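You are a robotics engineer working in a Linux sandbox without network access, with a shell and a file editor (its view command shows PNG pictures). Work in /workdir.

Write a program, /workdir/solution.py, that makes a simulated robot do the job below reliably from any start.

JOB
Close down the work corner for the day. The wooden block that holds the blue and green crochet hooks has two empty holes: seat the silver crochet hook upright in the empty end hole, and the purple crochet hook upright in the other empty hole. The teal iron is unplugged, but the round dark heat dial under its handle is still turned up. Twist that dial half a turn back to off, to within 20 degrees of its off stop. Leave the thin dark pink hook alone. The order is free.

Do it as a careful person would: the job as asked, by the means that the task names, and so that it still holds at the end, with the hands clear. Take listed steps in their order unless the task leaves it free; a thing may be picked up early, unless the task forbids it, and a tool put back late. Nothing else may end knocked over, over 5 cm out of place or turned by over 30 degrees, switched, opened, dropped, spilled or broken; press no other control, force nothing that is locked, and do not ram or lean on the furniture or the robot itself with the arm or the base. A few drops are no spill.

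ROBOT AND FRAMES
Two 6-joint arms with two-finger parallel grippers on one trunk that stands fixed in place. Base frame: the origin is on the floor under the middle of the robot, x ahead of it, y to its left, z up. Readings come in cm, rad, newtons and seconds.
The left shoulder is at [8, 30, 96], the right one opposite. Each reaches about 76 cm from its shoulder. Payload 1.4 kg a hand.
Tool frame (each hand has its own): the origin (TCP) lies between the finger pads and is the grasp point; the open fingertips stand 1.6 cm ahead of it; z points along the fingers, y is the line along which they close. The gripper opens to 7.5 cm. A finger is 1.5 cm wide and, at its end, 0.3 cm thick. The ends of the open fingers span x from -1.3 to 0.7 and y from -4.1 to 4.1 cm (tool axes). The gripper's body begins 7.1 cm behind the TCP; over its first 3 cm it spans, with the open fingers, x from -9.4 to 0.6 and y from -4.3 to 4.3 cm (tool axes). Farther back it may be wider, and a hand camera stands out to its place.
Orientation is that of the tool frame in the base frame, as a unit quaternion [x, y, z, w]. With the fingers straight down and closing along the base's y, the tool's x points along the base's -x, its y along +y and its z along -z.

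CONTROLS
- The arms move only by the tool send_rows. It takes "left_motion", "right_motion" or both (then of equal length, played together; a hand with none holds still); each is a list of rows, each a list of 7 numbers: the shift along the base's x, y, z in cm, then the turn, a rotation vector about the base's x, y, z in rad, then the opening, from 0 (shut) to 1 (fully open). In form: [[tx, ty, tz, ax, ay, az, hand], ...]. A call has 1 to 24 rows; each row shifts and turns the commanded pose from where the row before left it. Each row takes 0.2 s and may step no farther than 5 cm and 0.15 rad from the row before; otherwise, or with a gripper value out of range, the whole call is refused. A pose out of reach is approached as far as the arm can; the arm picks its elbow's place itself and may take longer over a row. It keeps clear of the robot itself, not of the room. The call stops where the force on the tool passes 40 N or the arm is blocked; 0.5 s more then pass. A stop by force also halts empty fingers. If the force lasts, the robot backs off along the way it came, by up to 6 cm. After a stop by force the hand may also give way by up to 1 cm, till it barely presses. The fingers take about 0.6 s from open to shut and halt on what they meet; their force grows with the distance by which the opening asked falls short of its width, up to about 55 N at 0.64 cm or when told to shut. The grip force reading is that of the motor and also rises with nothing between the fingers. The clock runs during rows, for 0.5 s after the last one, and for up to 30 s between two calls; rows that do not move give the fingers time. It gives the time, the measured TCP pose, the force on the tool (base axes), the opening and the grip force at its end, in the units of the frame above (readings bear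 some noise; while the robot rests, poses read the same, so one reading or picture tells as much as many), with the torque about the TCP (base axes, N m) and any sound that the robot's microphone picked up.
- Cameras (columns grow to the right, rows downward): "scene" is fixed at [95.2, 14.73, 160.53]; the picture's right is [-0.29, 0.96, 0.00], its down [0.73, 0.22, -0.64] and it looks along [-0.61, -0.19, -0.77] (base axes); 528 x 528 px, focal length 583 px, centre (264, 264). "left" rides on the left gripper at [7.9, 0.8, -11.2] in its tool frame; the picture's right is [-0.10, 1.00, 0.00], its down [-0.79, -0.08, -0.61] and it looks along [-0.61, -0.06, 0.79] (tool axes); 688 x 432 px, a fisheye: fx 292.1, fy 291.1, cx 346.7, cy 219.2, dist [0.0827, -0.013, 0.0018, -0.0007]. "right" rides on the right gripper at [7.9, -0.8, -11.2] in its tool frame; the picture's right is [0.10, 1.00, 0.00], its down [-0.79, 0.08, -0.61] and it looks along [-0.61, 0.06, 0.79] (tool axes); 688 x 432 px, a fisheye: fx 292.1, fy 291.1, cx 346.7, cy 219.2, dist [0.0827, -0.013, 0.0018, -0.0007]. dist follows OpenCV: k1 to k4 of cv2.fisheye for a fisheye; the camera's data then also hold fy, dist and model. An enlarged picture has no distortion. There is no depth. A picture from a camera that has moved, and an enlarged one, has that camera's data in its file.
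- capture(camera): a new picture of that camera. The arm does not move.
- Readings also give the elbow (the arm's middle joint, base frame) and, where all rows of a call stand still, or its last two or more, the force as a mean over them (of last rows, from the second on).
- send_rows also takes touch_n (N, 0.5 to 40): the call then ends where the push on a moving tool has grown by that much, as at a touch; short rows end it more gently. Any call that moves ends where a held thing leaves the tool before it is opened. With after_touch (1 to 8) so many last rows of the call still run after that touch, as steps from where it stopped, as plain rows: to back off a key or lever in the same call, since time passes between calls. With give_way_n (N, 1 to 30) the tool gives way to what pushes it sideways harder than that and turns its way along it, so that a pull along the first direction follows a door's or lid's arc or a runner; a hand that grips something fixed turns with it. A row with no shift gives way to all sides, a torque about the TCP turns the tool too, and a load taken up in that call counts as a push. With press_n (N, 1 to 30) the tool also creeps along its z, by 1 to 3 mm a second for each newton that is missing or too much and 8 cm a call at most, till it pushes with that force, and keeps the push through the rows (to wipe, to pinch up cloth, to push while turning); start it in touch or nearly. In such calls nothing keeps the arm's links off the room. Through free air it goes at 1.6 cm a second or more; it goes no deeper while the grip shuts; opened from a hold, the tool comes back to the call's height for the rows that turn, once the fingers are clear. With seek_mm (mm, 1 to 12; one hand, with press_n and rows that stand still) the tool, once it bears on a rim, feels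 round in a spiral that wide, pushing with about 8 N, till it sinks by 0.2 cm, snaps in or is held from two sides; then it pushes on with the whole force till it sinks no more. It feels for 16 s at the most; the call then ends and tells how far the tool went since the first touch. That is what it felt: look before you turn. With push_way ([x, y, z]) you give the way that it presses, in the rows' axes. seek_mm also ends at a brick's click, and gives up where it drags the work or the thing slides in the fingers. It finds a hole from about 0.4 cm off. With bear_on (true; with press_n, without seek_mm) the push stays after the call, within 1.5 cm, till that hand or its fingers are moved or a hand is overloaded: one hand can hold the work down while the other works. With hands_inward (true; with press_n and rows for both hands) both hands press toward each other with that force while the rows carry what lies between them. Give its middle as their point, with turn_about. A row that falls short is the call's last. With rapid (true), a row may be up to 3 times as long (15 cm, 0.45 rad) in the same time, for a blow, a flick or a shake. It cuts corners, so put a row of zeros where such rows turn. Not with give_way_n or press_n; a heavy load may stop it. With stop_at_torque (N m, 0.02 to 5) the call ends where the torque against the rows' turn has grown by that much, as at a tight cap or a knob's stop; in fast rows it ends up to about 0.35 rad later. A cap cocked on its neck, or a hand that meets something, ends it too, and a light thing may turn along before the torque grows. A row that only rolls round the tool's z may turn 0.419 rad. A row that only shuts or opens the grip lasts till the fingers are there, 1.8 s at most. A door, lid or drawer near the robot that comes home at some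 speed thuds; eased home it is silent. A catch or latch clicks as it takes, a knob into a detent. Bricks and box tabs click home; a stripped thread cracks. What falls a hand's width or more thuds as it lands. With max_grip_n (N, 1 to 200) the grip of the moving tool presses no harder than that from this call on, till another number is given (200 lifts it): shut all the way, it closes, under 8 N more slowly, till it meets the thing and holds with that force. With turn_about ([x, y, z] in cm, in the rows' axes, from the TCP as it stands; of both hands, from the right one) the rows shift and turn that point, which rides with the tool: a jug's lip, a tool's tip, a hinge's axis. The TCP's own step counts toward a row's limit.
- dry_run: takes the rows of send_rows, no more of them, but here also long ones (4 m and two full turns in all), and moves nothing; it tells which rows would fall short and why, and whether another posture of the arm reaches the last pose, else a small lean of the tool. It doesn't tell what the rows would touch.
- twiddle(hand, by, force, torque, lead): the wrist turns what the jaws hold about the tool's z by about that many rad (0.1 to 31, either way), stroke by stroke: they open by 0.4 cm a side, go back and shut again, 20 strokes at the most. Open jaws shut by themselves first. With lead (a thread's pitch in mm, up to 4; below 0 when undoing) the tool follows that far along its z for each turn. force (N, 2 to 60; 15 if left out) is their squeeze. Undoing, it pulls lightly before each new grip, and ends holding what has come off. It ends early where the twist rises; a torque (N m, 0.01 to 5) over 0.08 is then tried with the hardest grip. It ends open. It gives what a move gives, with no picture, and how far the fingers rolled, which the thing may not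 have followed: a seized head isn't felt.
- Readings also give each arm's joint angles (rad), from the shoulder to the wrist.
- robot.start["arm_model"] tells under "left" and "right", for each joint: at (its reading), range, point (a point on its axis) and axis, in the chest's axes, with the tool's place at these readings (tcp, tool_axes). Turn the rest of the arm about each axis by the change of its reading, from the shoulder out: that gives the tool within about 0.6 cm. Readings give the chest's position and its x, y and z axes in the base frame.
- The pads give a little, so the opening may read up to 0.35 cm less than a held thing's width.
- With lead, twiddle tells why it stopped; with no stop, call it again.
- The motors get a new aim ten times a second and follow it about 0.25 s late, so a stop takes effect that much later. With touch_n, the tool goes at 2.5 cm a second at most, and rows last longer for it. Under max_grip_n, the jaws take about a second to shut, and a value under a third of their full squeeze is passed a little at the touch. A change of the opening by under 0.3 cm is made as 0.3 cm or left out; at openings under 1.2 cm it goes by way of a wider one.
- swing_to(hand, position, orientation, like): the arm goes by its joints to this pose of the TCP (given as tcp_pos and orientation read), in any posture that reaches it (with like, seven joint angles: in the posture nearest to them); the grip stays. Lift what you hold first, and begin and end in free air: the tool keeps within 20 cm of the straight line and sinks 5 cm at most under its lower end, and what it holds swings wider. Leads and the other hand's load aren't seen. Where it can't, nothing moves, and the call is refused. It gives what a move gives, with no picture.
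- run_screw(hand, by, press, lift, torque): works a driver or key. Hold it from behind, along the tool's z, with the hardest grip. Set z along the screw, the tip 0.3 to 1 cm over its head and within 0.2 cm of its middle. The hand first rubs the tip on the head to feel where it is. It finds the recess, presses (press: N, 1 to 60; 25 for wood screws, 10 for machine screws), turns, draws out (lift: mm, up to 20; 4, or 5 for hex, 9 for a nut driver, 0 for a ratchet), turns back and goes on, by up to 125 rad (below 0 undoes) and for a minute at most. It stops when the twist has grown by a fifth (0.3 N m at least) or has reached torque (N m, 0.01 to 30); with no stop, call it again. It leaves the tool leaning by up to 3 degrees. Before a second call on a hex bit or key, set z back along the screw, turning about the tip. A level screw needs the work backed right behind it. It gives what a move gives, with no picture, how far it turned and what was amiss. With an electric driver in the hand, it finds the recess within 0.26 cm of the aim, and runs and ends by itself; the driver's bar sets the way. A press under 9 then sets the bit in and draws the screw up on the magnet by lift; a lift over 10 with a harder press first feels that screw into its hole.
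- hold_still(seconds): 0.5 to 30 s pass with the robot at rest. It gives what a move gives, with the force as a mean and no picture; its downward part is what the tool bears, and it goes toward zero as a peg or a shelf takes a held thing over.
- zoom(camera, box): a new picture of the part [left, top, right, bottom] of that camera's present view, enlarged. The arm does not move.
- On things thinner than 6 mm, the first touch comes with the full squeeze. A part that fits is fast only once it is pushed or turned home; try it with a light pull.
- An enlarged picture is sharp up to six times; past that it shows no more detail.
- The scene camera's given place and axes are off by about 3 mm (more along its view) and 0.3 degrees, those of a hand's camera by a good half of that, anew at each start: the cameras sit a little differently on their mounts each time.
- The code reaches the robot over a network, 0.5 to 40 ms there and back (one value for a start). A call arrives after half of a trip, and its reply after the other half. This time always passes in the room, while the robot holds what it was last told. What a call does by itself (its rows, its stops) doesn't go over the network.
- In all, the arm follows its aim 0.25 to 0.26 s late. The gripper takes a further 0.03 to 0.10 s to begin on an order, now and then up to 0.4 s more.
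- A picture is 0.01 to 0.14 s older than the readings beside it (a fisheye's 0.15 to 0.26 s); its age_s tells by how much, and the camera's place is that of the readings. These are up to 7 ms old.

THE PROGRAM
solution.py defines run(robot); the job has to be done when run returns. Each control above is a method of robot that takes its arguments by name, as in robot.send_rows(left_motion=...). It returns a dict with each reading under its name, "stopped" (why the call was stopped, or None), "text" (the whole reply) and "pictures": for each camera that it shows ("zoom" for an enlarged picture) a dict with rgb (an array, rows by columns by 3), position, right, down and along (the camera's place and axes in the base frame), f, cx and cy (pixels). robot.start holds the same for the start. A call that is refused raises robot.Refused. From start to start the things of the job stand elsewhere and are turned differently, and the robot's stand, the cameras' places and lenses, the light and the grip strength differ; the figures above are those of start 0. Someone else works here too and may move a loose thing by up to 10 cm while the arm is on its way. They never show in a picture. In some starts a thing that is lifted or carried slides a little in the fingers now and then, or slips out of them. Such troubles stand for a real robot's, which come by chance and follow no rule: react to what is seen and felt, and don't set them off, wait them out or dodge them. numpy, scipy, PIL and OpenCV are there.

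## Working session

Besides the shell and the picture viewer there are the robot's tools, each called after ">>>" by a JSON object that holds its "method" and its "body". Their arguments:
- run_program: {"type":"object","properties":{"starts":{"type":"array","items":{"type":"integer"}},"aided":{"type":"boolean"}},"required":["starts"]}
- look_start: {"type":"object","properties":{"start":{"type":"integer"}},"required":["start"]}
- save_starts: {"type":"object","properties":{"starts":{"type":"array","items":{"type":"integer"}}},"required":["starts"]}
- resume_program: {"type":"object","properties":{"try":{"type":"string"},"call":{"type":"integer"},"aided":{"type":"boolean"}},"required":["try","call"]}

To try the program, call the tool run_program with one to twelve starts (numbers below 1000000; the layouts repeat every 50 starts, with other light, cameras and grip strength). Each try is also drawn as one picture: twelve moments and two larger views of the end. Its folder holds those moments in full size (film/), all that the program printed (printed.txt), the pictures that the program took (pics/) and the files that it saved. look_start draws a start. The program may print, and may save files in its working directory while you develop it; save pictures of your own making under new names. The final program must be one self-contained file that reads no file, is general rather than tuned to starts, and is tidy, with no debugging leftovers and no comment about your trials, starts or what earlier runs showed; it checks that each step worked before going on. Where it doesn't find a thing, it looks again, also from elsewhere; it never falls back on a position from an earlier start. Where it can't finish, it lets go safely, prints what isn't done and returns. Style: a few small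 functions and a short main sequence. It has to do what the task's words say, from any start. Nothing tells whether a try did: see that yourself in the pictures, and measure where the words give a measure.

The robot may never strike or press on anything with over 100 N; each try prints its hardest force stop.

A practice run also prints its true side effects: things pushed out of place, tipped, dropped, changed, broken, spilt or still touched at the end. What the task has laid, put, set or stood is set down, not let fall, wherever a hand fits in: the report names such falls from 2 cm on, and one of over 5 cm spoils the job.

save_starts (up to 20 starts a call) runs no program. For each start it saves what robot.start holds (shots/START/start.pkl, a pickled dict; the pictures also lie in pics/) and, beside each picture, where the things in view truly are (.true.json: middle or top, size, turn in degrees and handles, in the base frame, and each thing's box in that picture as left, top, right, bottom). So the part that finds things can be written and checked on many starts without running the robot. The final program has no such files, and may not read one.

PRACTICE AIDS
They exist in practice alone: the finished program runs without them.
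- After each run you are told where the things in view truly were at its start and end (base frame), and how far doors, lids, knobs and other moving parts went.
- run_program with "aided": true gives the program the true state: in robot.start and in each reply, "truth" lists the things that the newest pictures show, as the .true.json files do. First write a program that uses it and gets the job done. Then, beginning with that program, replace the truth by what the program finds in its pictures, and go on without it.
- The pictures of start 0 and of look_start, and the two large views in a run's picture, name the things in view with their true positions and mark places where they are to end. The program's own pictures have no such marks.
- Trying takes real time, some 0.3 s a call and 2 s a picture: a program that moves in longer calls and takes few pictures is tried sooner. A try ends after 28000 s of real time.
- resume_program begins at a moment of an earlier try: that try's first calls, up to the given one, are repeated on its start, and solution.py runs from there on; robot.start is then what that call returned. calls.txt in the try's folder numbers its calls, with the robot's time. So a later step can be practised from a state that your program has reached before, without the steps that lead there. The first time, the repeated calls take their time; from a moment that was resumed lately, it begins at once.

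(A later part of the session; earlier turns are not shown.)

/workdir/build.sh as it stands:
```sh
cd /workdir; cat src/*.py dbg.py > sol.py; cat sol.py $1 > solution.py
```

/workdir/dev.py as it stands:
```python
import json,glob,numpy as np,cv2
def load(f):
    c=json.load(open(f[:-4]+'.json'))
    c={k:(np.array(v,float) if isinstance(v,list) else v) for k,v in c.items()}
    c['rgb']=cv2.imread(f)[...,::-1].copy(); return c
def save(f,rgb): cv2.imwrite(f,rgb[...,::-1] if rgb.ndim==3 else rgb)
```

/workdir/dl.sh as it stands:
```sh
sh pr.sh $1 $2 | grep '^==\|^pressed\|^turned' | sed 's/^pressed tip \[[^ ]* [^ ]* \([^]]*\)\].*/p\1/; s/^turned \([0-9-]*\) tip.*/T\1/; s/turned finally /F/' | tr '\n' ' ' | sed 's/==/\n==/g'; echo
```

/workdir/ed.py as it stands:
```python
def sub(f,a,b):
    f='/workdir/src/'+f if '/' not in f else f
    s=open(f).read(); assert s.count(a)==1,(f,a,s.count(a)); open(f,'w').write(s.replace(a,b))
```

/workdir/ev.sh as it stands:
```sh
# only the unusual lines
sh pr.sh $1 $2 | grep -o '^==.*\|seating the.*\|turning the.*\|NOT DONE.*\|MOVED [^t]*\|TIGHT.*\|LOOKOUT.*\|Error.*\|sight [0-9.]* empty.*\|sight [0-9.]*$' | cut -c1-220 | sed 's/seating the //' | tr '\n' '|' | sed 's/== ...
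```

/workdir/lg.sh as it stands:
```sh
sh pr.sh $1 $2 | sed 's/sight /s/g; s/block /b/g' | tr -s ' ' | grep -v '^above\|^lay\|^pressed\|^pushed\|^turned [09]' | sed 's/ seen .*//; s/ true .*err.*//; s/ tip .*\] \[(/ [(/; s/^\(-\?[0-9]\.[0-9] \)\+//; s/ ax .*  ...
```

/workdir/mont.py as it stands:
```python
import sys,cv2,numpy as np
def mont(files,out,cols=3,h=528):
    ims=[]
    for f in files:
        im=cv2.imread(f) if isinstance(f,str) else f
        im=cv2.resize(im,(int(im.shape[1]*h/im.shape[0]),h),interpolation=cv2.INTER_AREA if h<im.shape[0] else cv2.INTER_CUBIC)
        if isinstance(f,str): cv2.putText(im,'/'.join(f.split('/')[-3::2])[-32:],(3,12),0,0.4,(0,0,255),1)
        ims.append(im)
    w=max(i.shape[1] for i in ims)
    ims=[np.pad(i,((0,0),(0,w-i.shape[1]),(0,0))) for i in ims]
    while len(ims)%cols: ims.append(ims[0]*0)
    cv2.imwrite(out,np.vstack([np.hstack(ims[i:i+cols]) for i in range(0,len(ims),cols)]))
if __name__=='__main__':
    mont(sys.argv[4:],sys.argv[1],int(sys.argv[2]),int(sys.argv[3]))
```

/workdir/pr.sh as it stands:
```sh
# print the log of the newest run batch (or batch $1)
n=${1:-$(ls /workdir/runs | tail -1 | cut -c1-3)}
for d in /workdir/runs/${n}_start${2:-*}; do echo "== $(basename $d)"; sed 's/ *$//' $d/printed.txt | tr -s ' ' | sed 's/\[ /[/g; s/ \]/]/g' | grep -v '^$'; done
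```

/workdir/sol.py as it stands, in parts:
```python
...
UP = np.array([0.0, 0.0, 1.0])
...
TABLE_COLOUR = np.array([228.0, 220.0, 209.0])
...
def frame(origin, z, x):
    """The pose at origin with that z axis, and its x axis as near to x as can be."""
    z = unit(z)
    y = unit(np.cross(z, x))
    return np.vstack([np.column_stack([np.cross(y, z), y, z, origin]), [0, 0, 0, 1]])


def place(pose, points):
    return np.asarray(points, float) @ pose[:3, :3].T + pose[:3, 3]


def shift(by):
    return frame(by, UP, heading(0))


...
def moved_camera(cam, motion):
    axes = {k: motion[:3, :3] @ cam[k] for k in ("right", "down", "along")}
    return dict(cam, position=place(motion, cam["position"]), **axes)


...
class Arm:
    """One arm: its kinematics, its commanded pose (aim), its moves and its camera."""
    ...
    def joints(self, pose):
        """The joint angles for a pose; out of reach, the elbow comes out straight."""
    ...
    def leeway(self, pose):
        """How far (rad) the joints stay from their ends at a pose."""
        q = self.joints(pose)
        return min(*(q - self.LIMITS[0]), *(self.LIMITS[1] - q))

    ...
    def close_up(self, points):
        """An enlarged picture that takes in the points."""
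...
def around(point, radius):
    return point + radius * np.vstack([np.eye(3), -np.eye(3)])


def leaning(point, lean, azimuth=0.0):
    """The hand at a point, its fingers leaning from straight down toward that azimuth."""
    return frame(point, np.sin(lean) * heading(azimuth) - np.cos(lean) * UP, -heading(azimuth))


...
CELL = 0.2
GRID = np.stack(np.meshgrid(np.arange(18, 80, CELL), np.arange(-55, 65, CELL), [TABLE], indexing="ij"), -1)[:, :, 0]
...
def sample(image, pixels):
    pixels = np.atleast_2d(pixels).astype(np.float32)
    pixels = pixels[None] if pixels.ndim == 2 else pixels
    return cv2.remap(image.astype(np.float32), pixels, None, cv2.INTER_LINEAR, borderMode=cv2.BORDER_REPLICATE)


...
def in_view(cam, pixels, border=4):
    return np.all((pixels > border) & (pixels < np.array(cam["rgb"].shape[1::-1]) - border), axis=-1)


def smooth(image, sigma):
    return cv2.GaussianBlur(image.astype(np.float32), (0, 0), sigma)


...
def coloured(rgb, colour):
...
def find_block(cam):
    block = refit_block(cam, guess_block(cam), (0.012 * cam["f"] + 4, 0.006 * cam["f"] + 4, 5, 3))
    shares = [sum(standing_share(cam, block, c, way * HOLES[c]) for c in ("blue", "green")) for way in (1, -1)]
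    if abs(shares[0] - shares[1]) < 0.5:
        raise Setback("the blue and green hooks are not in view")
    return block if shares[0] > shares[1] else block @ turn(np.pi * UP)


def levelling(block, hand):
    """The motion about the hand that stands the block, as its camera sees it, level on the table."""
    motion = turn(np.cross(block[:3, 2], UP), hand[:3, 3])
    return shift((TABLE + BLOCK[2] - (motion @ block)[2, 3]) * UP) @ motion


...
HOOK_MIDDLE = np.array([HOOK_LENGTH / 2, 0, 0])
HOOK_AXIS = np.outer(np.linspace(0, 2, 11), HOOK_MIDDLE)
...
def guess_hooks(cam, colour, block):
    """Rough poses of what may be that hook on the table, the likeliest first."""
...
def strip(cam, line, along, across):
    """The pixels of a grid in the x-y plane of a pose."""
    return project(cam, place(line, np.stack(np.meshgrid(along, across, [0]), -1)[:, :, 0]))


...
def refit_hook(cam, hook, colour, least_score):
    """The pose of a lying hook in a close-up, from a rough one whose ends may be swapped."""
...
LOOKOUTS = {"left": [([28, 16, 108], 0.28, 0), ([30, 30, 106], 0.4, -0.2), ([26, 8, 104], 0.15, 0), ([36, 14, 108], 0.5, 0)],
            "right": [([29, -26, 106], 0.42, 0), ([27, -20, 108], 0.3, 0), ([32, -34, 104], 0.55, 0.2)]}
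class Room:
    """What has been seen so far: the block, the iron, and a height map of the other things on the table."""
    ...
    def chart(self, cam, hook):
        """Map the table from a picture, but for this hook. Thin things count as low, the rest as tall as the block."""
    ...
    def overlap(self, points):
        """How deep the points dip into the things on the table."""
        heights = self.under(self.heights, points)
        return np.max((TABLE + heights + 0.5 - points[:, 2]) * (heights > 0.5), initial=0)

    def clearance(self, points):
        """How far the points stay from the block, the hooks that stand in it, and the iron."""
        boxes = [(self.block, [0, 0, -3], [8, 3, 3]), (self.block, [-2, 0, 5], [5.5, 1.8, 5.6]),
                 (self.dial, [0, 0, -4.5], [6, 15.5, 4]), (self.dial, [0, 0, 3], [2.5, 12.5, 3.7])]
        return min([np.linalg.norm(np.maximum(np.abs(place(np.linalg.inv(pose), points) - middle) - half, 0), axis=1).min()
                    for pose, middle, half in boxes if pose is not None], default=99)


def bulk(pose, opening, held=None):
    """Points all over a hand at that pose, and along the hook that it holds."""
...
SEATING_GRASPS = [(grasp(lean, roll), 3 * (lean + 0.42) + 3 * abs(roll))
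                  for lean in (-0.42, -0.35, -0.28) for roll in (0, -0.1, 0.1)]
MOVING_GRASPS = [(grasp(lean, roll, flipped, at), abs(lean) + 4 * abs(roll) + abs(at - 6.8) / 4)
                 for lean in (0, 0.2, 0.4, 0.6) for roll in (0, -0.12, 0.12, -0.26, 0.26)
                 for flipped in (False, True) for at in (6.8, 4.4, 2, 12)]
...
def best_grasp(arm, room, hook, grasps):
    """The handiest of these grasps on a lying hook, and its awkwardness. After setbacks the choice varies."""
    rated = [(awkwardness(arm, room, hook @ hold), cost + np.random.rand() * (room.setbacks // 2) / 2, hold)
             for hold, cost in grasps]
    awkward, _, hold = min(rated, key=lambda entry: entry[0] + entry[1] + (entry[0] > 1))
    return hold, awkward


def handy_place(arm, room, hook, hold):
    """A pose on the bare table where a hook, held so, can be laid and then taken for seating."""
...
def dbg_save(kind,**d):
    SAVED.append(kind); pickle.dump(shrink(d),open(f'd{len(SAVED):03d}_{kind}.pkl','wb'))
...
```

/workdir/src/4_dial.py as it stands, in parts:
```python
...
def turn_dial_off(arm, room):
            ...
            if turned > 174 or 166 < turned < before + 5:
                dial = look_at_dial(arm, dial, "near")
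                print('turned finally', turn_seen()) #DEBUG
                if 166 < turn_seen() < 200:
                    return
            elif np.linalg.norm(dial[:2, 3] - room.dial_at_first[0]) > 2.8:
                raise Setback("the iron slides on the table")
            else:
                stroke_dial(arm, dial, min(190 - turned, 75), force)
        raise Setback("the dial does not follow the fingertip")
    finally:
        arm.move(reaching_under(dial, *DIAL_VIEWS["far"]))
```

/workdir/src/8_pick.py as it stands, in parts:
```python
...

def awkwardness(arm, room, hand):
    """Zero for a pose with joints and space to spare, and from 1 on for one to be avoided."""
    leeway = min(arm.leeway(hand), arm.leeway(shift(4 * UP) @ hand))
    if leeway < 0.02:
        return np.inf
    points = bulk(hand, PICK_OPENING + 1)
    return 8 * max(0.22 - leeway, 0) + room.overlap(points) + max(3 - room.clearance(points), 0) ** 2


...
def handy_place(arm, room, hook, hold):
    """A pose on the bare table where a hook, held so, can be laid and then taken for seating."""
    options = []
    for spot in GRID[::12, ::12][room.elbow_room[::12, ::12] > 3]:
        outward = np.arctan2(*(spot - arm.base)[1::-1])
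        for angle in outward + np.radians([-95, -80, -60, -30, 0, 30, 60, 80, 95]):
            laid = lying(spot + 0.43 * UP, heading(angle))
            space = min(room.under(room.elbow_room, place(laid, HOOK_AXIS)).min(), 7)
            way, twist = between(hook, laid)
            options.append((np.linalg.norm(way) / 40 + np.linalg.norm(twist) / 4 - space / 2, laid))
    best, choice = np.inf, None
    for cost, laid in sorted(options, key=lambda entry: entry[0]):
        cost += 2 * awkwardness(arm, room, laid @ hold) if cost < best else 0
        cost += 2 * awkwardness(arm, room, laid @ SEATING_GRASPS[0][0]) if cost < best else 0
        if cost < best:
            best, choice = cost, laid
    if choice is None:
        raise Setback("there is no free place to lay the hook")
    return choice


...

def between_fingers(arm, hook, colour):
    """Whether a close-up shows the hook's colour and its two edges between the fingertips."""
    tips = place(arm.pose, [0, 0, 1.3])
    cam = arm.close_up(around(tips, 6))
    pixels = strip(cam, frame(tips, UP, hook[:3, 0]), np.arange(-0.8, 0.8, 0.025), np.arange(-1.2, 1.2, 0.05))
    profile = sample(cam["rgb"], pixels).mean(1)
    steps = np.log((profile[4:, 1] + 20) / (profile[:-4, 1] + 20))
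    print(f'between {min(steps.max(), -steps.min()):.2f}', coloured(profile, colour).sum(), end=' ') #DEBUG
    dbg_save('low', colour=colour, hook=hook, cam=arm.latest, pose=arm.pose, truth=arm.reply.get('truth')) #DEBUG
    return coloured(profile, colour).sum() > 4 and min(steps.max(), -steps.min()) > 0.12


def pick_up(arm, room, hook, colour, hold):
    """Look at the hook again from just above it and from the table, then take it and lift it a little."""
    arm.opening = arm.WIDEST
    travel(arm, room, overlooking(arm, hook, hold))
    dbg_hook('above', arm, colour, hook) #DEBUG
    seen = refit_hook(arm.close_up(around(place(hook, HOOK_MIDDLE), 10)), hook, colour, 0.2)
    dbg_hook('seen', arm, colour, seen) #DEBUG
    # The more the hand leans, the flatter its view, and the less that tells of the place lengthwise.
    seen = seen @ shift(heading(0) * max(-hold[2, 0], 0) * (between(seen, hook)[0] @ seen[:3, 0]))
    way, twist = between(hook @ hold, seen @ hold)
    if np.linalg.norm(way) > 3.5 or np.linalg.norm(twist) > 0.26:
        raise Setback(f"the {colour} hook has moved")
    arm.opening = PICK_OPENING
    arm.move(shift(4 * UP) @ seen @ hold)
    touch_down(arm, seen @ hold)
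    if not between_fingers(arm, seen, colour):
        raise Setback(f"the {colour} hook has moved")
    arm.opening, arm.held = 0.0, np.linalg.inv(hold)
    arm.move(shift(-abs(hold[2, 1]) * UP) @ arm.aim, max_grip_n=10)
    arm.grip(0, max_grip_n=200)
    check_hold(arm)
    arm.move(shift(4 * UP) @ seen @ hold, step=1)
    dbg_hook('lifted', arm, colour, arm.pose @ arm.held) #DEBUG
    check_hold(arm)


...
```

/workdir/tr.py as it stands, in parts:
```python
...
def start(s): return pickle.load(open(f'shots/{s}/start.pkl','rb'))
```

```bash
cd /workdir && cp solution.py keep_026.py; sh dl.sh; sh ev.sh; sh pr.sh 026 23 | grep '^pushed'; sh lg.sh 026 14 | sed -n '4,60p' | cut -c1-210
```

```text
== 026_start11 T0 p-0.33 T28 p-0.29 T102 p-0.22 T174 p-0.33 T184 F186 
== 026_start12 T0 p-0.01 T86 p-0.07 T164 p0.03 T182 F184 
== 026_start13 T0 p-0.15 T98 p-0.18 T182 F184 
== 026_start14 T0 p-0.05 T100 p-0.29 T182 F182 
== 026_start15 T0 p-0.17 T100 p-0.23 T182 F182 
== 026_start16 T0 p-0.39 T84 p-0.47 T170 p-0.54 p-0.38 T182 F184 
== 026_start17 T0 p-0.32 T68 p-0.37 T134 p-0.35 T182 F184 
== 026_start18 T0 p-0.48 T76 p-0.52 p-0.35 T138 p-0.51 p-0.36 T184 F186 
== 026_start20 T0 p-0.47 T68 p-0.51 p-0.41 T138 p-0.58 p-0.42 T182 F184 
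== 026_start21 T0 p-0.14 T100 p-0.15 T182 F184 
== 026_start23 T0 p-0.17 T80 p-0.17 T156 p-0.22 T178 F180 
== 026_start9 T0 p-0.62 p-0.3 T90 p-1.48 p-0.38 T184 F184 

== 026_start11|sight 0.92|
== 026_start12|sight 0.98|
== 026_start13|sight 0.89|
== 026_start14|MOVED purple [46.6, 31.9, 74.4] [46.7, 26.7, 74.4] |MOVED purple [46.7, 26.7, 74.4] [46.8, 23.8, 74.4] |purple hook: the purple hook has slid too far in the fingers|purple hook: the left arm stopped: stopped in row 6 (left hand): the held thing left the tool; the commanded pose is now the measured one|purple hook: the purple hook still lies awkwardly|sight 1.06|
== 026_start15|sight 0.96|
== 026_start16|sight 0.97|
== 026_start17|MOVED silver [49.2, 13.2, 74.4] [52.5, 18.5, 74.4] |silver hook: the silver hook has moved|sight 0.95|
== 026_start18|sight 0.95|
== 026_start20|sight 0.98|
== 026_start21|sight 0.97|
== 026_start23|MOVED purple [52.9, 26.4, 74.4] [46.6, 26.6, 74.4] |purple hook: the purple hook has moved|sight 0.95|
== 026_start9|sight 0.95|
pushed tip [1.35 -0.6 -0.08] [-8.7, 0.2, 10.4] [(106.1, [48.5, -27.5])]
pushed tip [1.47 -0.69 -0.08] [-6.9, 1.4, 9.0] [(23.3, [49.1, -27.5])]
pushed tip [0.65 -1.28 -0.16] [-5.1, 1.9, 7.9] [(-0.0, [49.2, -27.5])]
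turned finally 182
b0.96 purple [0.81] fit 0.57 awk 1.76
move 0.0 [-0.39 0. -0.92] 7
fit 0.41
held up [-0.7, 0.8, 7.8] sunk 2.31 of 4.6 [-0.04 -0.09 -2.26]
between 0.51 14 lifted [50.2 35.5 77.46] 100 w 0.66 ([49.9, 35.9, 77.4], 102.0, 2)
held up [-0.5, 1.4, 7.2] sunk 2.37 of 4.6 [-0.07 0.02 -2.33]
b0.97 purple [0.75] fit 0.60 awk 0.0
fit 0.52
MOVED purple [46.6, 31.9, 74.4] [46.7, 26.7, 74.4] tcp [46.73 31.46 80.09] 3.0
MOVED purple [46.7, 26.7, 74.4] [46.8, 23.8, 74.4] tcp [46.72 31.46 78.54] 3.0
held up [-0.1, 1.5, 5.9] sunk 2.36 of 4.6 [-0.06 -0.09 -2.31]
between 0.31 11 lifted [46.22 31.99 77.69] 82 w 0.66 ([45.5, 23.7, 77.4], 84.0, 1)
b0.43 b0.42 b0.69 b0.96 s1.06 s1.07 butt [-11.57 2.6 4.58] grip [4.5 -0.33 0.29]
seating the purple hook: the purple hook has slid too far in the fingers
held up [-4.6, 0.2, 6.2] sunk 3.07 of 4.6 [-0.03 -0.05 -3.01]
b0.95 s0.19 b0.98 purple [0.8] fit 0.54 awk 2.49
move 0.06 [0. -0.26 -0.97] 7
fit 0.52
held up [-4.9, 1.2, 11.8] sunk 2.14 of 4.6 [-0.07 0.04 -2.08]
between 0.76 13 lifted [47.67 21.62 77.32] 95 w 0.72 ([47.7, 21.5, 77.3], 97.0, 8)
held up [-1.5, 0.1, 6.3] sunk 2.61 of 4.6 [0.26 -0.09 -2.56]
b0.97 purple [0.79] fit 0.55 awk 1.61
move 0.63 [0. -0.26 -0.97] 7
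fit 0.51
held up [-2.7, 1.5, 10.6] sunk 2.22 of 4.6 [0.03 -0.15 -2.13]
between 0.70 11 lifted [48.49 28.64 77.11] 95 w 0.72 ([48.5, 28.3, 77.0], 97.0, 4)
held up [-2.0, 0.2, 6.3] sunk 2.52 of 4.6 [0.45 -0.05 -2.47]
b0.96 purple [0.8] fit 0.55 awk 2.69
move 0.0 [0. -0.12 -0.99] 12
fit 0.51
held up [0.4, 1.1, 9.3] sunk 2.42 of 4.6 [0.06 -0.06 -2.38]
between 0.73 13 ['t: 267.7', "left joints allow a turn about the tool's z of: [3.665, -0.524]", 'stopped in row 6 (left hand): the held thing left the tool; the commanded
seating the purple hook: the left arm stopped: stopped in row 6 (left hand): the held thing left the tool; the commanded pose is now the measured one
b0.94 s0.19 b0.97 purple [0.8] fit 0.55 awk 1.32
move 0.53 [0. -0.26 -0.97] 7
fit 0.51
held up [-3.1, 0.6, 11.7] sunk 2.15 of 4.6 [0. -0.1 -2.1]
between 0.71 14 lifted [49.14 28.88 77.77] 97 w 0.69 ([49.2, 28.5, 77.7], 99.0, 1)
held up [-1.0, 0.1, 8.8] sunk 2.35 of 4.6 [0.28 -0.15 -2.29]
b0.96 purple [0.78] fit 0.56 awk 1.67
move 0.53 [0. -0.26 -0.97] 7
fit 0.51
held up [-5.1, -0.5, 7.7] sunk 1.97 of 4.6 [-0.06 -0.06 -1.91]
between 0.72 15 lifted [48.96 28.93 77.39] 93 w 0.67 ([48.9, 28.4, 77.3], 95.0, 3)
held up [-2.7, -0.3, 5.6] sunk 2.45 of 4.6 [0.16 -0.09 -2.37]
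b0.96 purple [0.78] fit 0.56 awk 1.5
move 0.49 [0. -0.26 -0.97] 7
fit 0.50
held up [-8.9, 0.5, 11.8] sunk 2.09 of 4.6 [-0.04 -0.01 -1.98]
between 0.66 15 lifted [48.97 29.03 77.34] 95 w 0.67 ([49.0, 28.5, 77.2], 97.0, 2)
held up [-5.4, -0.5, 7.5] sunk 2.3 of 4.6 [0.31 -0.15 -2.21]
seating the purple hook: the purple hook still lies awkwardly
b0.95 s0.19 b0.95 purple [0.75] fit 0.58 awk 0.37
fit 0.52
held up [-2.9, 1.6, 5.6] sunk 2.36 of 4.6 [-0.12 -0.09 -2.31]
between 0.67 15 lifted [49.02 31.09 77.77] 82 w 0.68 ([49.1, 30.5, 77.5], 84.0, 1)
```

```bash
cd /workdir && cat > t23.py <<'E'
from sol import *
import pickle,glob,sys
from mont import mont
ims=[]
for f in sorted(glob.glob('runs/02[3-9]_*/d*_low.pkl')):
    d=pickle.load(open(f,'rb')); cam,hook,colour=d['cam'],d['hook'],d['colour']
    tips=place(d['pose'],[0,0,1.3]); at=place(np.linalg.inv(hook),tips)[0]
    out=[]; im=cam['rgb'][...,::-1].copy(); bad=False
    for spot in np.clip(at+np.array([-6.5,0,6.5]),2,12.7)-at:
        pixels = strip(cam, frame(tips, UP, hook[:3, 0]), spot+np.arange(-0.6, 0.6, 0.025), np.arange(-1.4, 1.4, 0.05))
        profile = sample(cam["rgb"], pixels).mean(1)
        steps = np.log((profile[4:, 1] + 20) / (profile[:-4, 1] + 20))
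        s=min(steps.max(), -steps.min())
        out.append(f'{s:.2f}/{coloured(profile, colour).sum()}'+('' if in_view(cam,pixels).all() else '?'))
        bad|=s<.2 or coloured(profile, colour).sum()<7
        cv2.polylines(im,[np.int32(pixels[[0,0,-1,-1],[0,-1,-1,0]])],True,(0,255,0),2)
    if bad: print(f[5:],colour,round(at,1),*out); ims.append(im)
print(len(glob.glob('runs/02[3-9]_*/d*_low.pkl')))
mont(ims[:18],'my/a.png',6,300)
E
python t23.py
```

```text
023_start10/d037_low.pkl silver 6.8 0.20/56 0.34/56 0.35/56?
023_start2/d001_low.pkl purple 6.6 0.00/0 0.05/0 0.02/0
023_start2/d024_low.pkl silver 6.9 0.17/54 0.37/56 0.37/56?
023_start7/d002_low.pkl purple 6.2 0.61/19 0.78/12 0.11/0?
023_start7/d075_low.pkl silver 6.8 0.46/56? 0.32/56 0.14/56
023_start8/d023_low.pkl silver 7.1 0.16/56 0.23/54 0.29/56?
025_start2/d030_low.pkl silver 6.9 0.18/54 0.44/56 0.40/56?
025_start25/d028_low.pkl silver 6.1 0.02/56 0.11/56 0.17/56?
025_start7/d029_low.pkl silver 6.8 0.48/56? 0.31/56 0.12/56
026_start13/d017_low.pkl silver 7.1 0.18/56 0.30/56 0.21/56?
026_start14/d001_low.pkl purple 6.9 0.49/6 0.53/13 0.37/15
026_start14/d002_low.pkl purple 6.1 0.65/18 0.75/12 0.19/0?
026_start17/d014_low.pkl silver 6.0 -0.00/56 0.08/56 0.02/56?
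026_start23/d001_low.pkl purple 6.9 0.03/2 0.11/0 0.01/0?
026_start23/d017_low.pkl silver 7.0 0.20/56 0.20/56 0.35/56?
110
```

View /workdir/my/a.png

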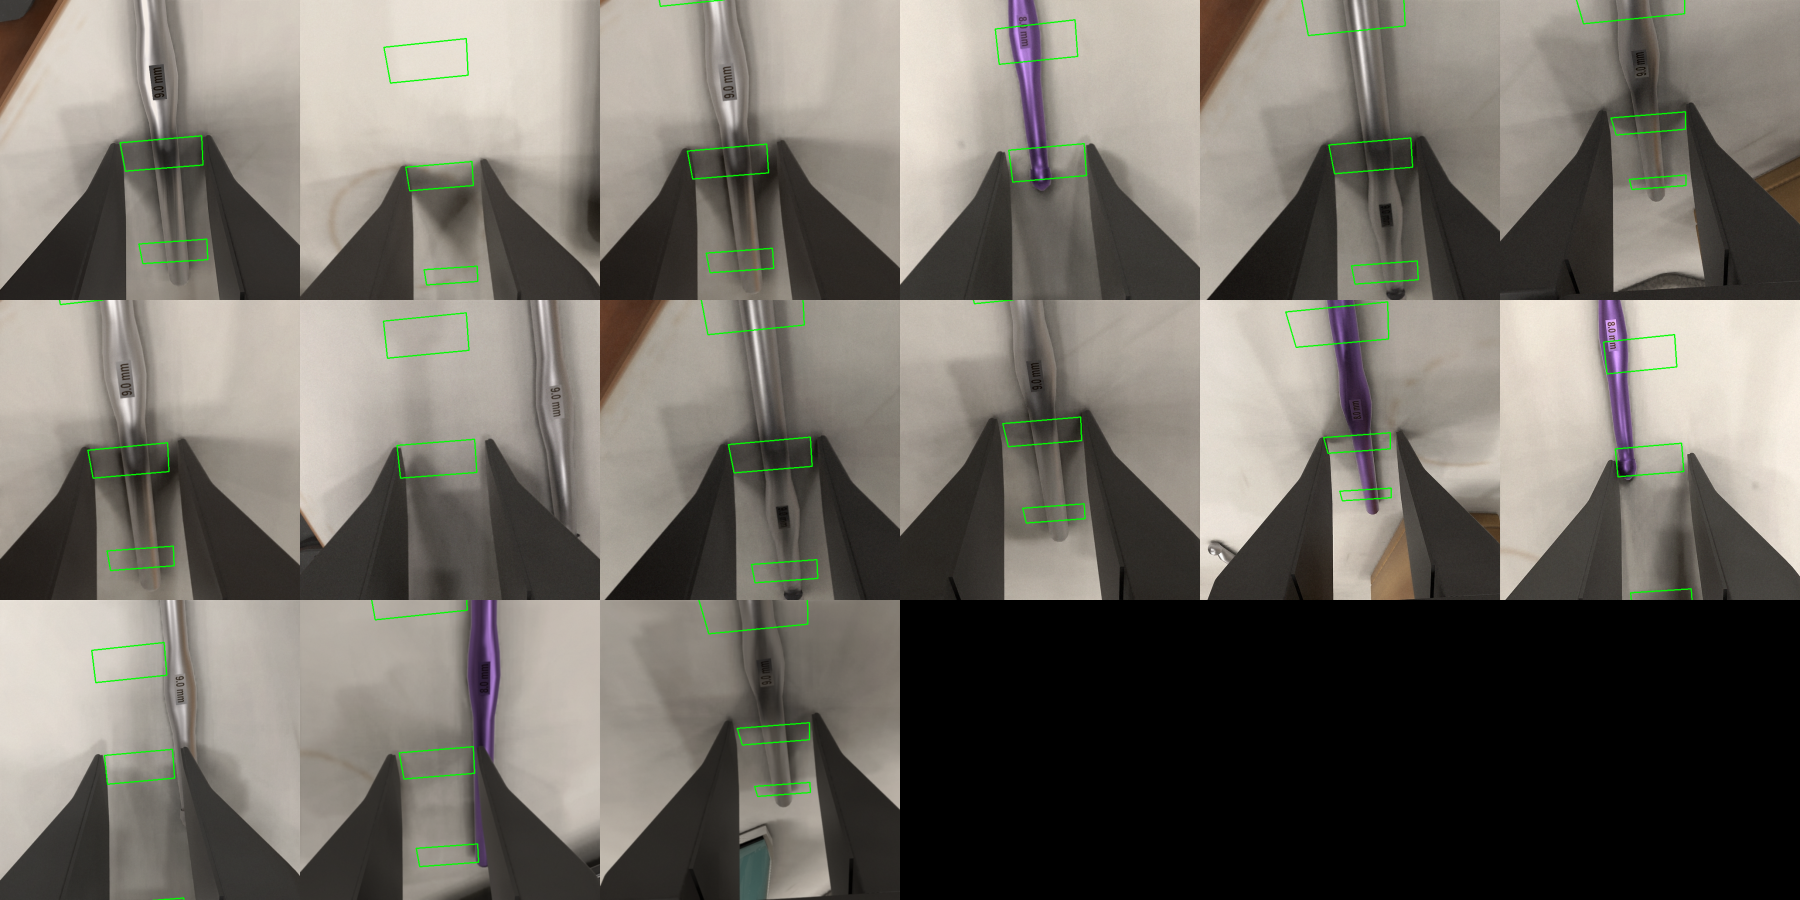

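```bash
cd /workdir && cat > t23.py <<'E'
from sol import *
import pickle,glob,sys
moved=['023_start2/d001','023_start7/d002','025_start25/d028','026_start14/d002','026_start17/d014','026_start23/d001']
R={'silver':[],'purple':[]}
for f in sorted(glob.glob('runs/02[3-9]_*/d*_low.pkl')):
    d=pickle.load(open(f,'rb')); cam,hook,colour=d['cam'],d['hook'],d['colour']
    tips=place(d['pose'],[0,0,1.3]); at=place(np.linalg.inv(hook),tips)[0]
    out=[]
    for spot in np.clip(at+np.array([-4.3,0,4.3]),2.5,12.4)-at:
        pixels = strip(cam, frame(tips, UP, hook[:3, 0]), spot+np.arange(-0.5, 0.5, 0.025), np.arange(-1.35, 1.4, 0.05))
        profile = sample(cam["rgb"], pixels).mean(1)
        sh=np.log(profile[:,1]+20)
        steps = sh[4:]-sh[:-4]
        bend=np.abs(2*sh[3:-3]-sh[6:]-sh[:-6])
        out.append((min(steps.max(), -steps.min()),np.percentile(bend,80),coloured(profile, colour).sum(),in_view(cam,pixels).mean()))
    if any(m in f for m in moved): print(f[5:],colour,*np.array(out))
    else: R[colour]+=out
for c in R:
    for k in range(4): print(c,np.round(np.sort(np.array(R[c])[:,k])[:12],3).tolist())
E
python t23.py
```

```text
023_start2/d001_low.pkl purple [0. 0. 0. 1.] [0.06 0.03 0.   1.  ] [0.07 0.03 0.   1.  ]
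023_start7/d002_low.pkl purple [ 0.59  0.45 18.    1.  ] [ 0.79  0.51 12.    1.  ] [0.05 0.05 0.   1.  ]
025_start25/d028_low.pkl silver [ 0.02  0.01 55.    1.  ] [ 0.12  0.04 55.    1.  ] [ 0.08  0.04 55.    1.  ]
026_start14/d002_low.pkl purple [ 0.69  0.49 15.    1.  ] [ 0.49  0.46 12.    1.  ] [0.19 0.06 0.   1.  ]
026_start17/d014_low.pkl silver [ 0.01  0.01 55.    1.  ] [ 0.02  0.03 55.    1.  ] [ 0.05  0.02 55.    1.  ]
026_start23/d001_low.pkl purple [0.03 0.03 1.   1.  ] [0.12 0.05 0.   1.  ] [0.01 0.03 0.   1.  ]
silver [0.165, 0.173, 0.191, 0.194, 0.195, 0.196, 0.204, 0.205, 0.215, 0.219, 0.228, 0.233]
silver [0.115, 0.119, 0.132, 0.146, 0.146, 0.158, 0.159, 0.167, 0.179, 0.184, 0.187, 0.187]
silver [32.0, 33.0, 41.0, 52.0, 53.0, 53.0, 53.0, 53.0, 53.0, 54.0, 54.0, 54.0]
silver [0.69, 0.696, 0.998, 1.0, 1.0, 1.0, 1.0, 1.0, 1.0, 1.0, 1.0, 1.0]
purple [0.231, 0.236, 0.252, 0.254, 0.271, 0.279, 0.325, 0.367, 0.374, 0.383, 0.386, 0.387]
purple [0.122, 0.156, 0.157, 0.164, 0.169, 0.174, 0.18, 0.186, 0.19, 0.194, 0.195, 0.198]
purple [7.0, 8.0, 9.0, 9.0, 9.0, 10.0, 10.0, 10.0, 10.0, 11.0, 11.0, 11.0]
purple [0.83, 0.841, 0.869, 0.903, 0.994, 1.0, 1.0, 1.0, 1.0, 1.0, 1.0, 1.0]
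```

```bash
cd /workdir && python - <<'E'
s=open('src/8_pick.py').read()
a,b=s.index('def between_fingers'),s.index('def pick_up')
s=s[:a]+'''def between_fingers(arm, hook, colour):
    """Whether a close-up shows the hook's colour and sharp edges between the fingertips, and on either side of them."""
    tips = place(arm.pose, [0, 0, 1.3])
    cam, at = arm.close_up(around(tips, 7)), place(np.linalg.inv(hook), tips)[0]
    dbg_save('low', colour=colour, hook=hook, cam=arm.latest, pose=arm.pose, truth=arm.reply.get('truth')) #DEBUG
    for spot in np.clip(at + np.array([-4.3, 0, 4.3]), 2.5, 12.4) - at:
        pixels = strip(cam, frame(tips, UP, hook[:3, 0]), spot + np.arange(-0.5, 0.5, 0.025), np.arange(-1.35, 1.4, 0.05))
        profile = sample(cam["rgb"], pixels).mean(1)
        shade = np.log(profile[:, 1] + 20)
        sharpness = np.percentile(np.abs(2 * shade[3:-3] - shade[6:] - shade[:-6]), 80)
        print(f'bw {sharpness:.2f}', end=' ') #DEBUG
        if in_view(cam, pixels).all() and (sharpness < 0.075 or coloured(profile, colour).sum() < 4):
            return False
    return True


'''+s[b:]
open('src/8_pick.py','w').write(s)
from ed import sub
sub('4_dial.py','min(190 - turned, 75)','min(190 - turned, 66)')
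E
sh build.sh; sed -n 1,25p t14.py; ls runs/026_start14/pics/*_left.png | sed 's/.*\///' | tr '\n' ' '; sh pr.sh 026 14 | grep -B3 -A1 'held thing' | head -5 | cut -c1-420
```

```text
from sol import *
import json,glob,sys,time
from multiprocessing import Pool
class R: start=pickle.load(open('shots/0/start.pkl','rb'))
L=Arm(R,'left')
def scene(s):
    T=[]
    for f in glob.glob(f'shots/{s}/pics/*.true.json'):
        j=json.load(open(f)); T+=j if isinstance(j,list) else j.get('things',j.get('truth'))
    return {'truth':T}
def make(s):
    r=scene(s); b=np.array(things(r,'hook stand')[0]['centre']); room=Room()
    room.block=frame([*b[:2],79.5],UP,heading(-np.pi/2)); room.dial=shift([b[0]-9,b[1]-37.5,82.4])
    P=GRID[...,:2]-b[:2]; box=lambda c,h:(np.abs(P-c)<h).all(-1)
    solid=box([0,0],[3,8])|box([-10,34],[11,8.5])|box([-9,-36],[5.7,14])|box([17,-34.5],[13,18])|(np.linalg.norm(P-[11,16],axis=-1)<5.8)|(np.linalg.norm(P-[13,32],axis=-1)<7)
    edge=P[...,0]>-24.5
    room.heights=5.5*solid; room.elbow_room=ndimage.distance_transform_edt(edge&~solid)*CELL
    return r,room
def one(a):
    s,k=a; rng=np.random.default_rng(s*100+k)
    try: r,room=make(s)
    except Exception: return
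    c=('purple','silver')[k%2]; t=true_hook(r,c)
    if not t: return
    for _ in range(99):
000_left.png 044_left.png 085_left.png 139_left.png 173_left.png 206_left.png 234_left.png 268_left.png 302_left.png 342_left.png 420_left.png above [50.49 27.56 74.4] 95 w 7.42 ([49.8, 28.3, 74.4], 96.0, 0)
fit 0.51 seen [49.78 28.7 74.4] 95 w 7.42 ([49.8, 28.3, 74.4], 96.0, 0)
0.7 1.2 1.9 2.4 2.4 2.4 held up [0.4, 1.1, 9.3] sunk 2.42 of 4.6 [0.06 -0.06 -2.38]
between 0.73 13 ['t: 267.7', "left joints allow a turn about the tool's z of: [3.665, -0.524]", 'stopped in row 6 (left hand): the held thing left the tool; the commanded pose is now the measured one']
seating the purple hook: the left arm stopped: stopped in row 6 (left hand): the held thing left the tool; the commanded pose is now the measured one
```

```bash
cd /workdir && cat > t24.py <<'E'
from sol import *
import sol,glob
from dev import load
from mont import mont
class R: start=pickle.load(open('shots/0/start.pkl','rb'))
L=Arm(R,'left')
def survey(run,n,colour):
    cam=load(f'{run}/pics/{n:03d}_left.png'); rgb=smooth(cam['rgb'],2).reshape(-1,3); rgb=rgb[rgb.max(1)<245]
    g=TABLE_COLOUR / np.median(rgb[rgb.min(1) >= np.percentile(rgb.min(1), 88)], axis=0)
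    cs=[cam,load(f'{run}/pics/{n+1:03d}_zoom.png'),load(f'{run}/pics/{n+2:03d}_zoom.png')]
    for c in cs: c['rgb']=np.float32(c['rgb']*g)
    room=Room(); seen=find_block(cs[1]); corr=levelling(seen,leaning(*LOOKOUTS['left'][0])); room.block=corr@seen
    cam=moved_camera(cam,corr); hook=refit_hook(moved_camera(cs[2],corr),guess_hooks(cam,colour,room.block)[0],colour,.2); room.chart(cam,hook)
    return room,hook
def parts(room,hand):
    p=bulk(hand,4); return np.round([min(L.leeway(hand),L.leeway(shift(4*UP)@hand)),room.overlap(p),room.clearance(p)],2)
desc=lambda h:(place(h,HOOK_MIDDLE)[:2],round(np.degrees(np.arctan2(h[1,0],h[0,0]))))
if __name__=='__main__':
  ims=[]
  for n in (139,173,234,268):
    room,hook=survey('runs/026_start14',n,'purple')
    hold,a=best_grasp(L,room,hook,MOVING_GRASPS); laid=handy_place(L,room,hook,hold)
    print('\n',*desc(hook),parts(room,hook@SEATING_GRASPS[0][0]),L.joints(hook@SEATING_GRASPS[0][0]),'hold',hold[:3,2],'->',*desc(laid),parts(room,laid@hold),parts(room,laid@SEATING_GRASPS[0][0]))
    im=cv2.applyColorMap(np.uint8(np.minimum(room.elbow_room,8)*30),cv2.COLORMAP_VIRIDIS)
    for h,c in((hook,(0,0,255)),(laid,(255,255,255))):
        q=np.int32(((place(h,HOOK_AXIS[[0,-1]])-GRID[0,0])/CELL)[:,1::-1]); cv2.arrowedLine(im,tuple(q[0].tolist()),tuple(q[1].tolist()),c,2)
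    ims.append(im[::-1,::-1].copy())
  mont(ims[:3],'my/a.png',3,260)
E
python t24.py
```

```text
block 0.98 purple [0.8] fit 0.54 
 [49.   20.62] 95 [ 0.4  -0.    0.65] [ 0.02  0.89  1.62  0.61 -0.42 -1.65] hold [ 0.   -0.26 -0.97] -> [49.2 29. ] 94 [ 0.48 -0.    3.27] [ 0.64 -0.    2.73]
block 0.97 purple [0.79] fit 0.55 
 [50.2  27.82] 95 [ 0.58 -0.    1.36] [ 0.18  0.97  1.46  0.76 -0.42 -1.47] hold [ 0.   -0.26 -0.97] -> [49.2 29. ] 94 [ 0.48 -0.    3.3 ] [ 0.64 -0.    2.76]
block 0.97 purple [0.8] fit 0.55 
 [50.1  27.81] 97 [ 0.54 -0.    1.51] [ 0.18  0.95  1.5   0.73 -0.42 -1.51] hold [ 0.   -0.26 -0.97] -> [49.2 29. ] 94 [ 0.48 -0.    3.29] [ 0.64 -0.    2.75]
block 0.96 purple [0.78] fit 0.56 
 [50.18 27.9 ] 93 [ 0.62 -0.    1.32] [ 0.18  0.98  1.43  0.79 -0.42 -1.43] hold [ 0.   -0.26 -0.97] -> [49.2 29. ] 94 [ 0.48 -0.    3.3 ] [ 0.64 -0.    2.74]
```

View /workdir/my/a.png

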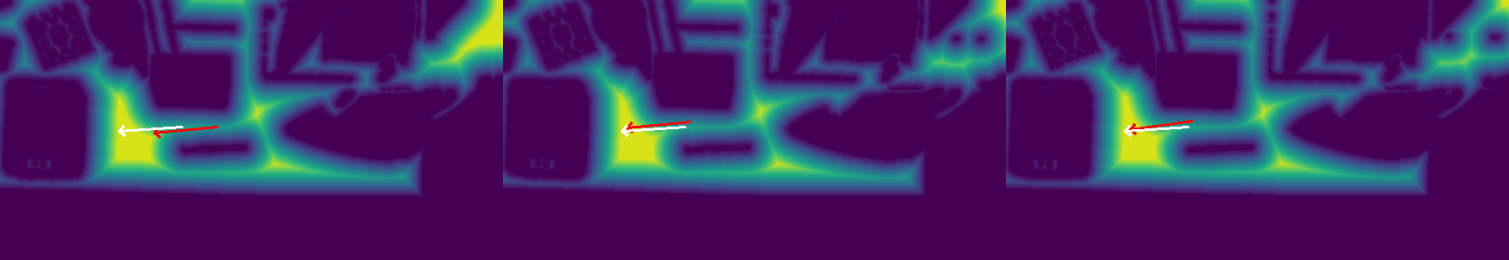

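```bash
cd /workdir && python - <<'E'
from ed import sub
f='8_pick.py'
sub(f,'''def awkwardness(arm, room, hand):
    """Zero for a pose with joints and space to spare, and from 1 on for one to be avoided."""
''','''def awkwardness(arm, room, hand, doubt=0.0):
    """Zero for a pose with joints and space to spare, even if it is off by doubt; from 1 on, one to be avoided."""
''')
sub(f,'''    return 8 * max(0.22 - leeway, 0) + room.overlap(points) + max(3 - room.clearance(points), 0) ** 2
''','''    crowding = room.overlap(points) + max(3 + doubt - room.clearance(points), 0) ** 2
    return 8 * max(0.22 + doubt / 30 - leeway, 0) + crowding
''')
sub(f,'laid @ SEATING_GRASPS[0][0])','laid @ SEATING_GRASPS[0][0], 1.5)')
E
sh build.sh; sed -n 26,60p t14.py; nproc; time python t14.py 2>&1 | tail -15 | cut -c1-200
```

```text
        h=lying(np.array(t['centre'])+(k>1)*rng.uniform(5,10)*heading(rng.uniform(0,6.3)),heading(np.radians(t['yaw'])))
        if k<2 or room.under(room.elbow_room,place(h,HOOK_AXIS)).min()>0.8: break
    hold,awk=best_grasp(L,room,h,SEATING_GRASPS)
    if awk<=1: return (s,k,c,'direct',awk,0,0,0,h)
    hold,awk=best_grasp(L,room,h,MOVING_GRASPS)
    try: laid=handy_place(L,room,h,hold); a2=max(best_grasp(L,room,laid,SEATING_GRASPS)[1],awkwardness(L,room,laid@hold))
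    except Setback: a2=99
    return (s,k,c,'move',awk,-hold[2,0],abs(hold[2,1]),a2,h)
if __name__=='__main__':
    import os
    res=[x for x in Pool(os.cpu_count()).map(one,[(int(s),k) for s in os.listdir('shots') for k in range(10)]) if x]
    for name,sel in (('orig',[x for x in res if x[1]<2]),('moved',[x for x in res if x[1]>=2])):
        print(name,len(sel),'direct',sum(x[3]=='direct' for x in sel),'lean>.5',sum(x[5]>.5 for x in sel),'roll>.2',sum(x[6]>.2 for x in sel),'awk>1',sum(x[4]>1 for x in sel),'>3',sum(x[4]>3 for x in sel),'inf',sum(x[4]>99 for x in sel),'place>1',sum(x[7]>1 for x in sel))
    for x in res:
        if x[4]>2 or x[7]>1: print(*x[:3],np.array(x[4:8]),place(x[8],HOOK_MIDDLE)[:2],round(np.degrees(np.arctan2(x[8][1,0],x[8][0,0]))),make(x[0])[1].block[:2,3])
2
orig 70 direct 22 lean>.5 3 roll>.2 2 awk>1 0 >3 0 inf 0 place>1 0
moved 280 direct 72 lean>.5 41 roll>.2 34 awk>1 9 >3 3 inf 0 place>1 0
3 6 purple [6.05 0.2  0.   0.  ] [54.21 44.01] 1 [62. 20.]
22 4 purple [4.04 0.55 0.26 0.05] [54.96 29.52] -162 [57. 20.]
12 4 purple [ 6.03 -0.    0.    0.  ] [47.52 44.35] 1 [52. 20.]
28 9 silver [2.2 0.2 0.  0. ] [50.5   7.22] -85 [57. 15.]
real	2m28.513s
user	4m34.169s
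sys	0m5.179s
```

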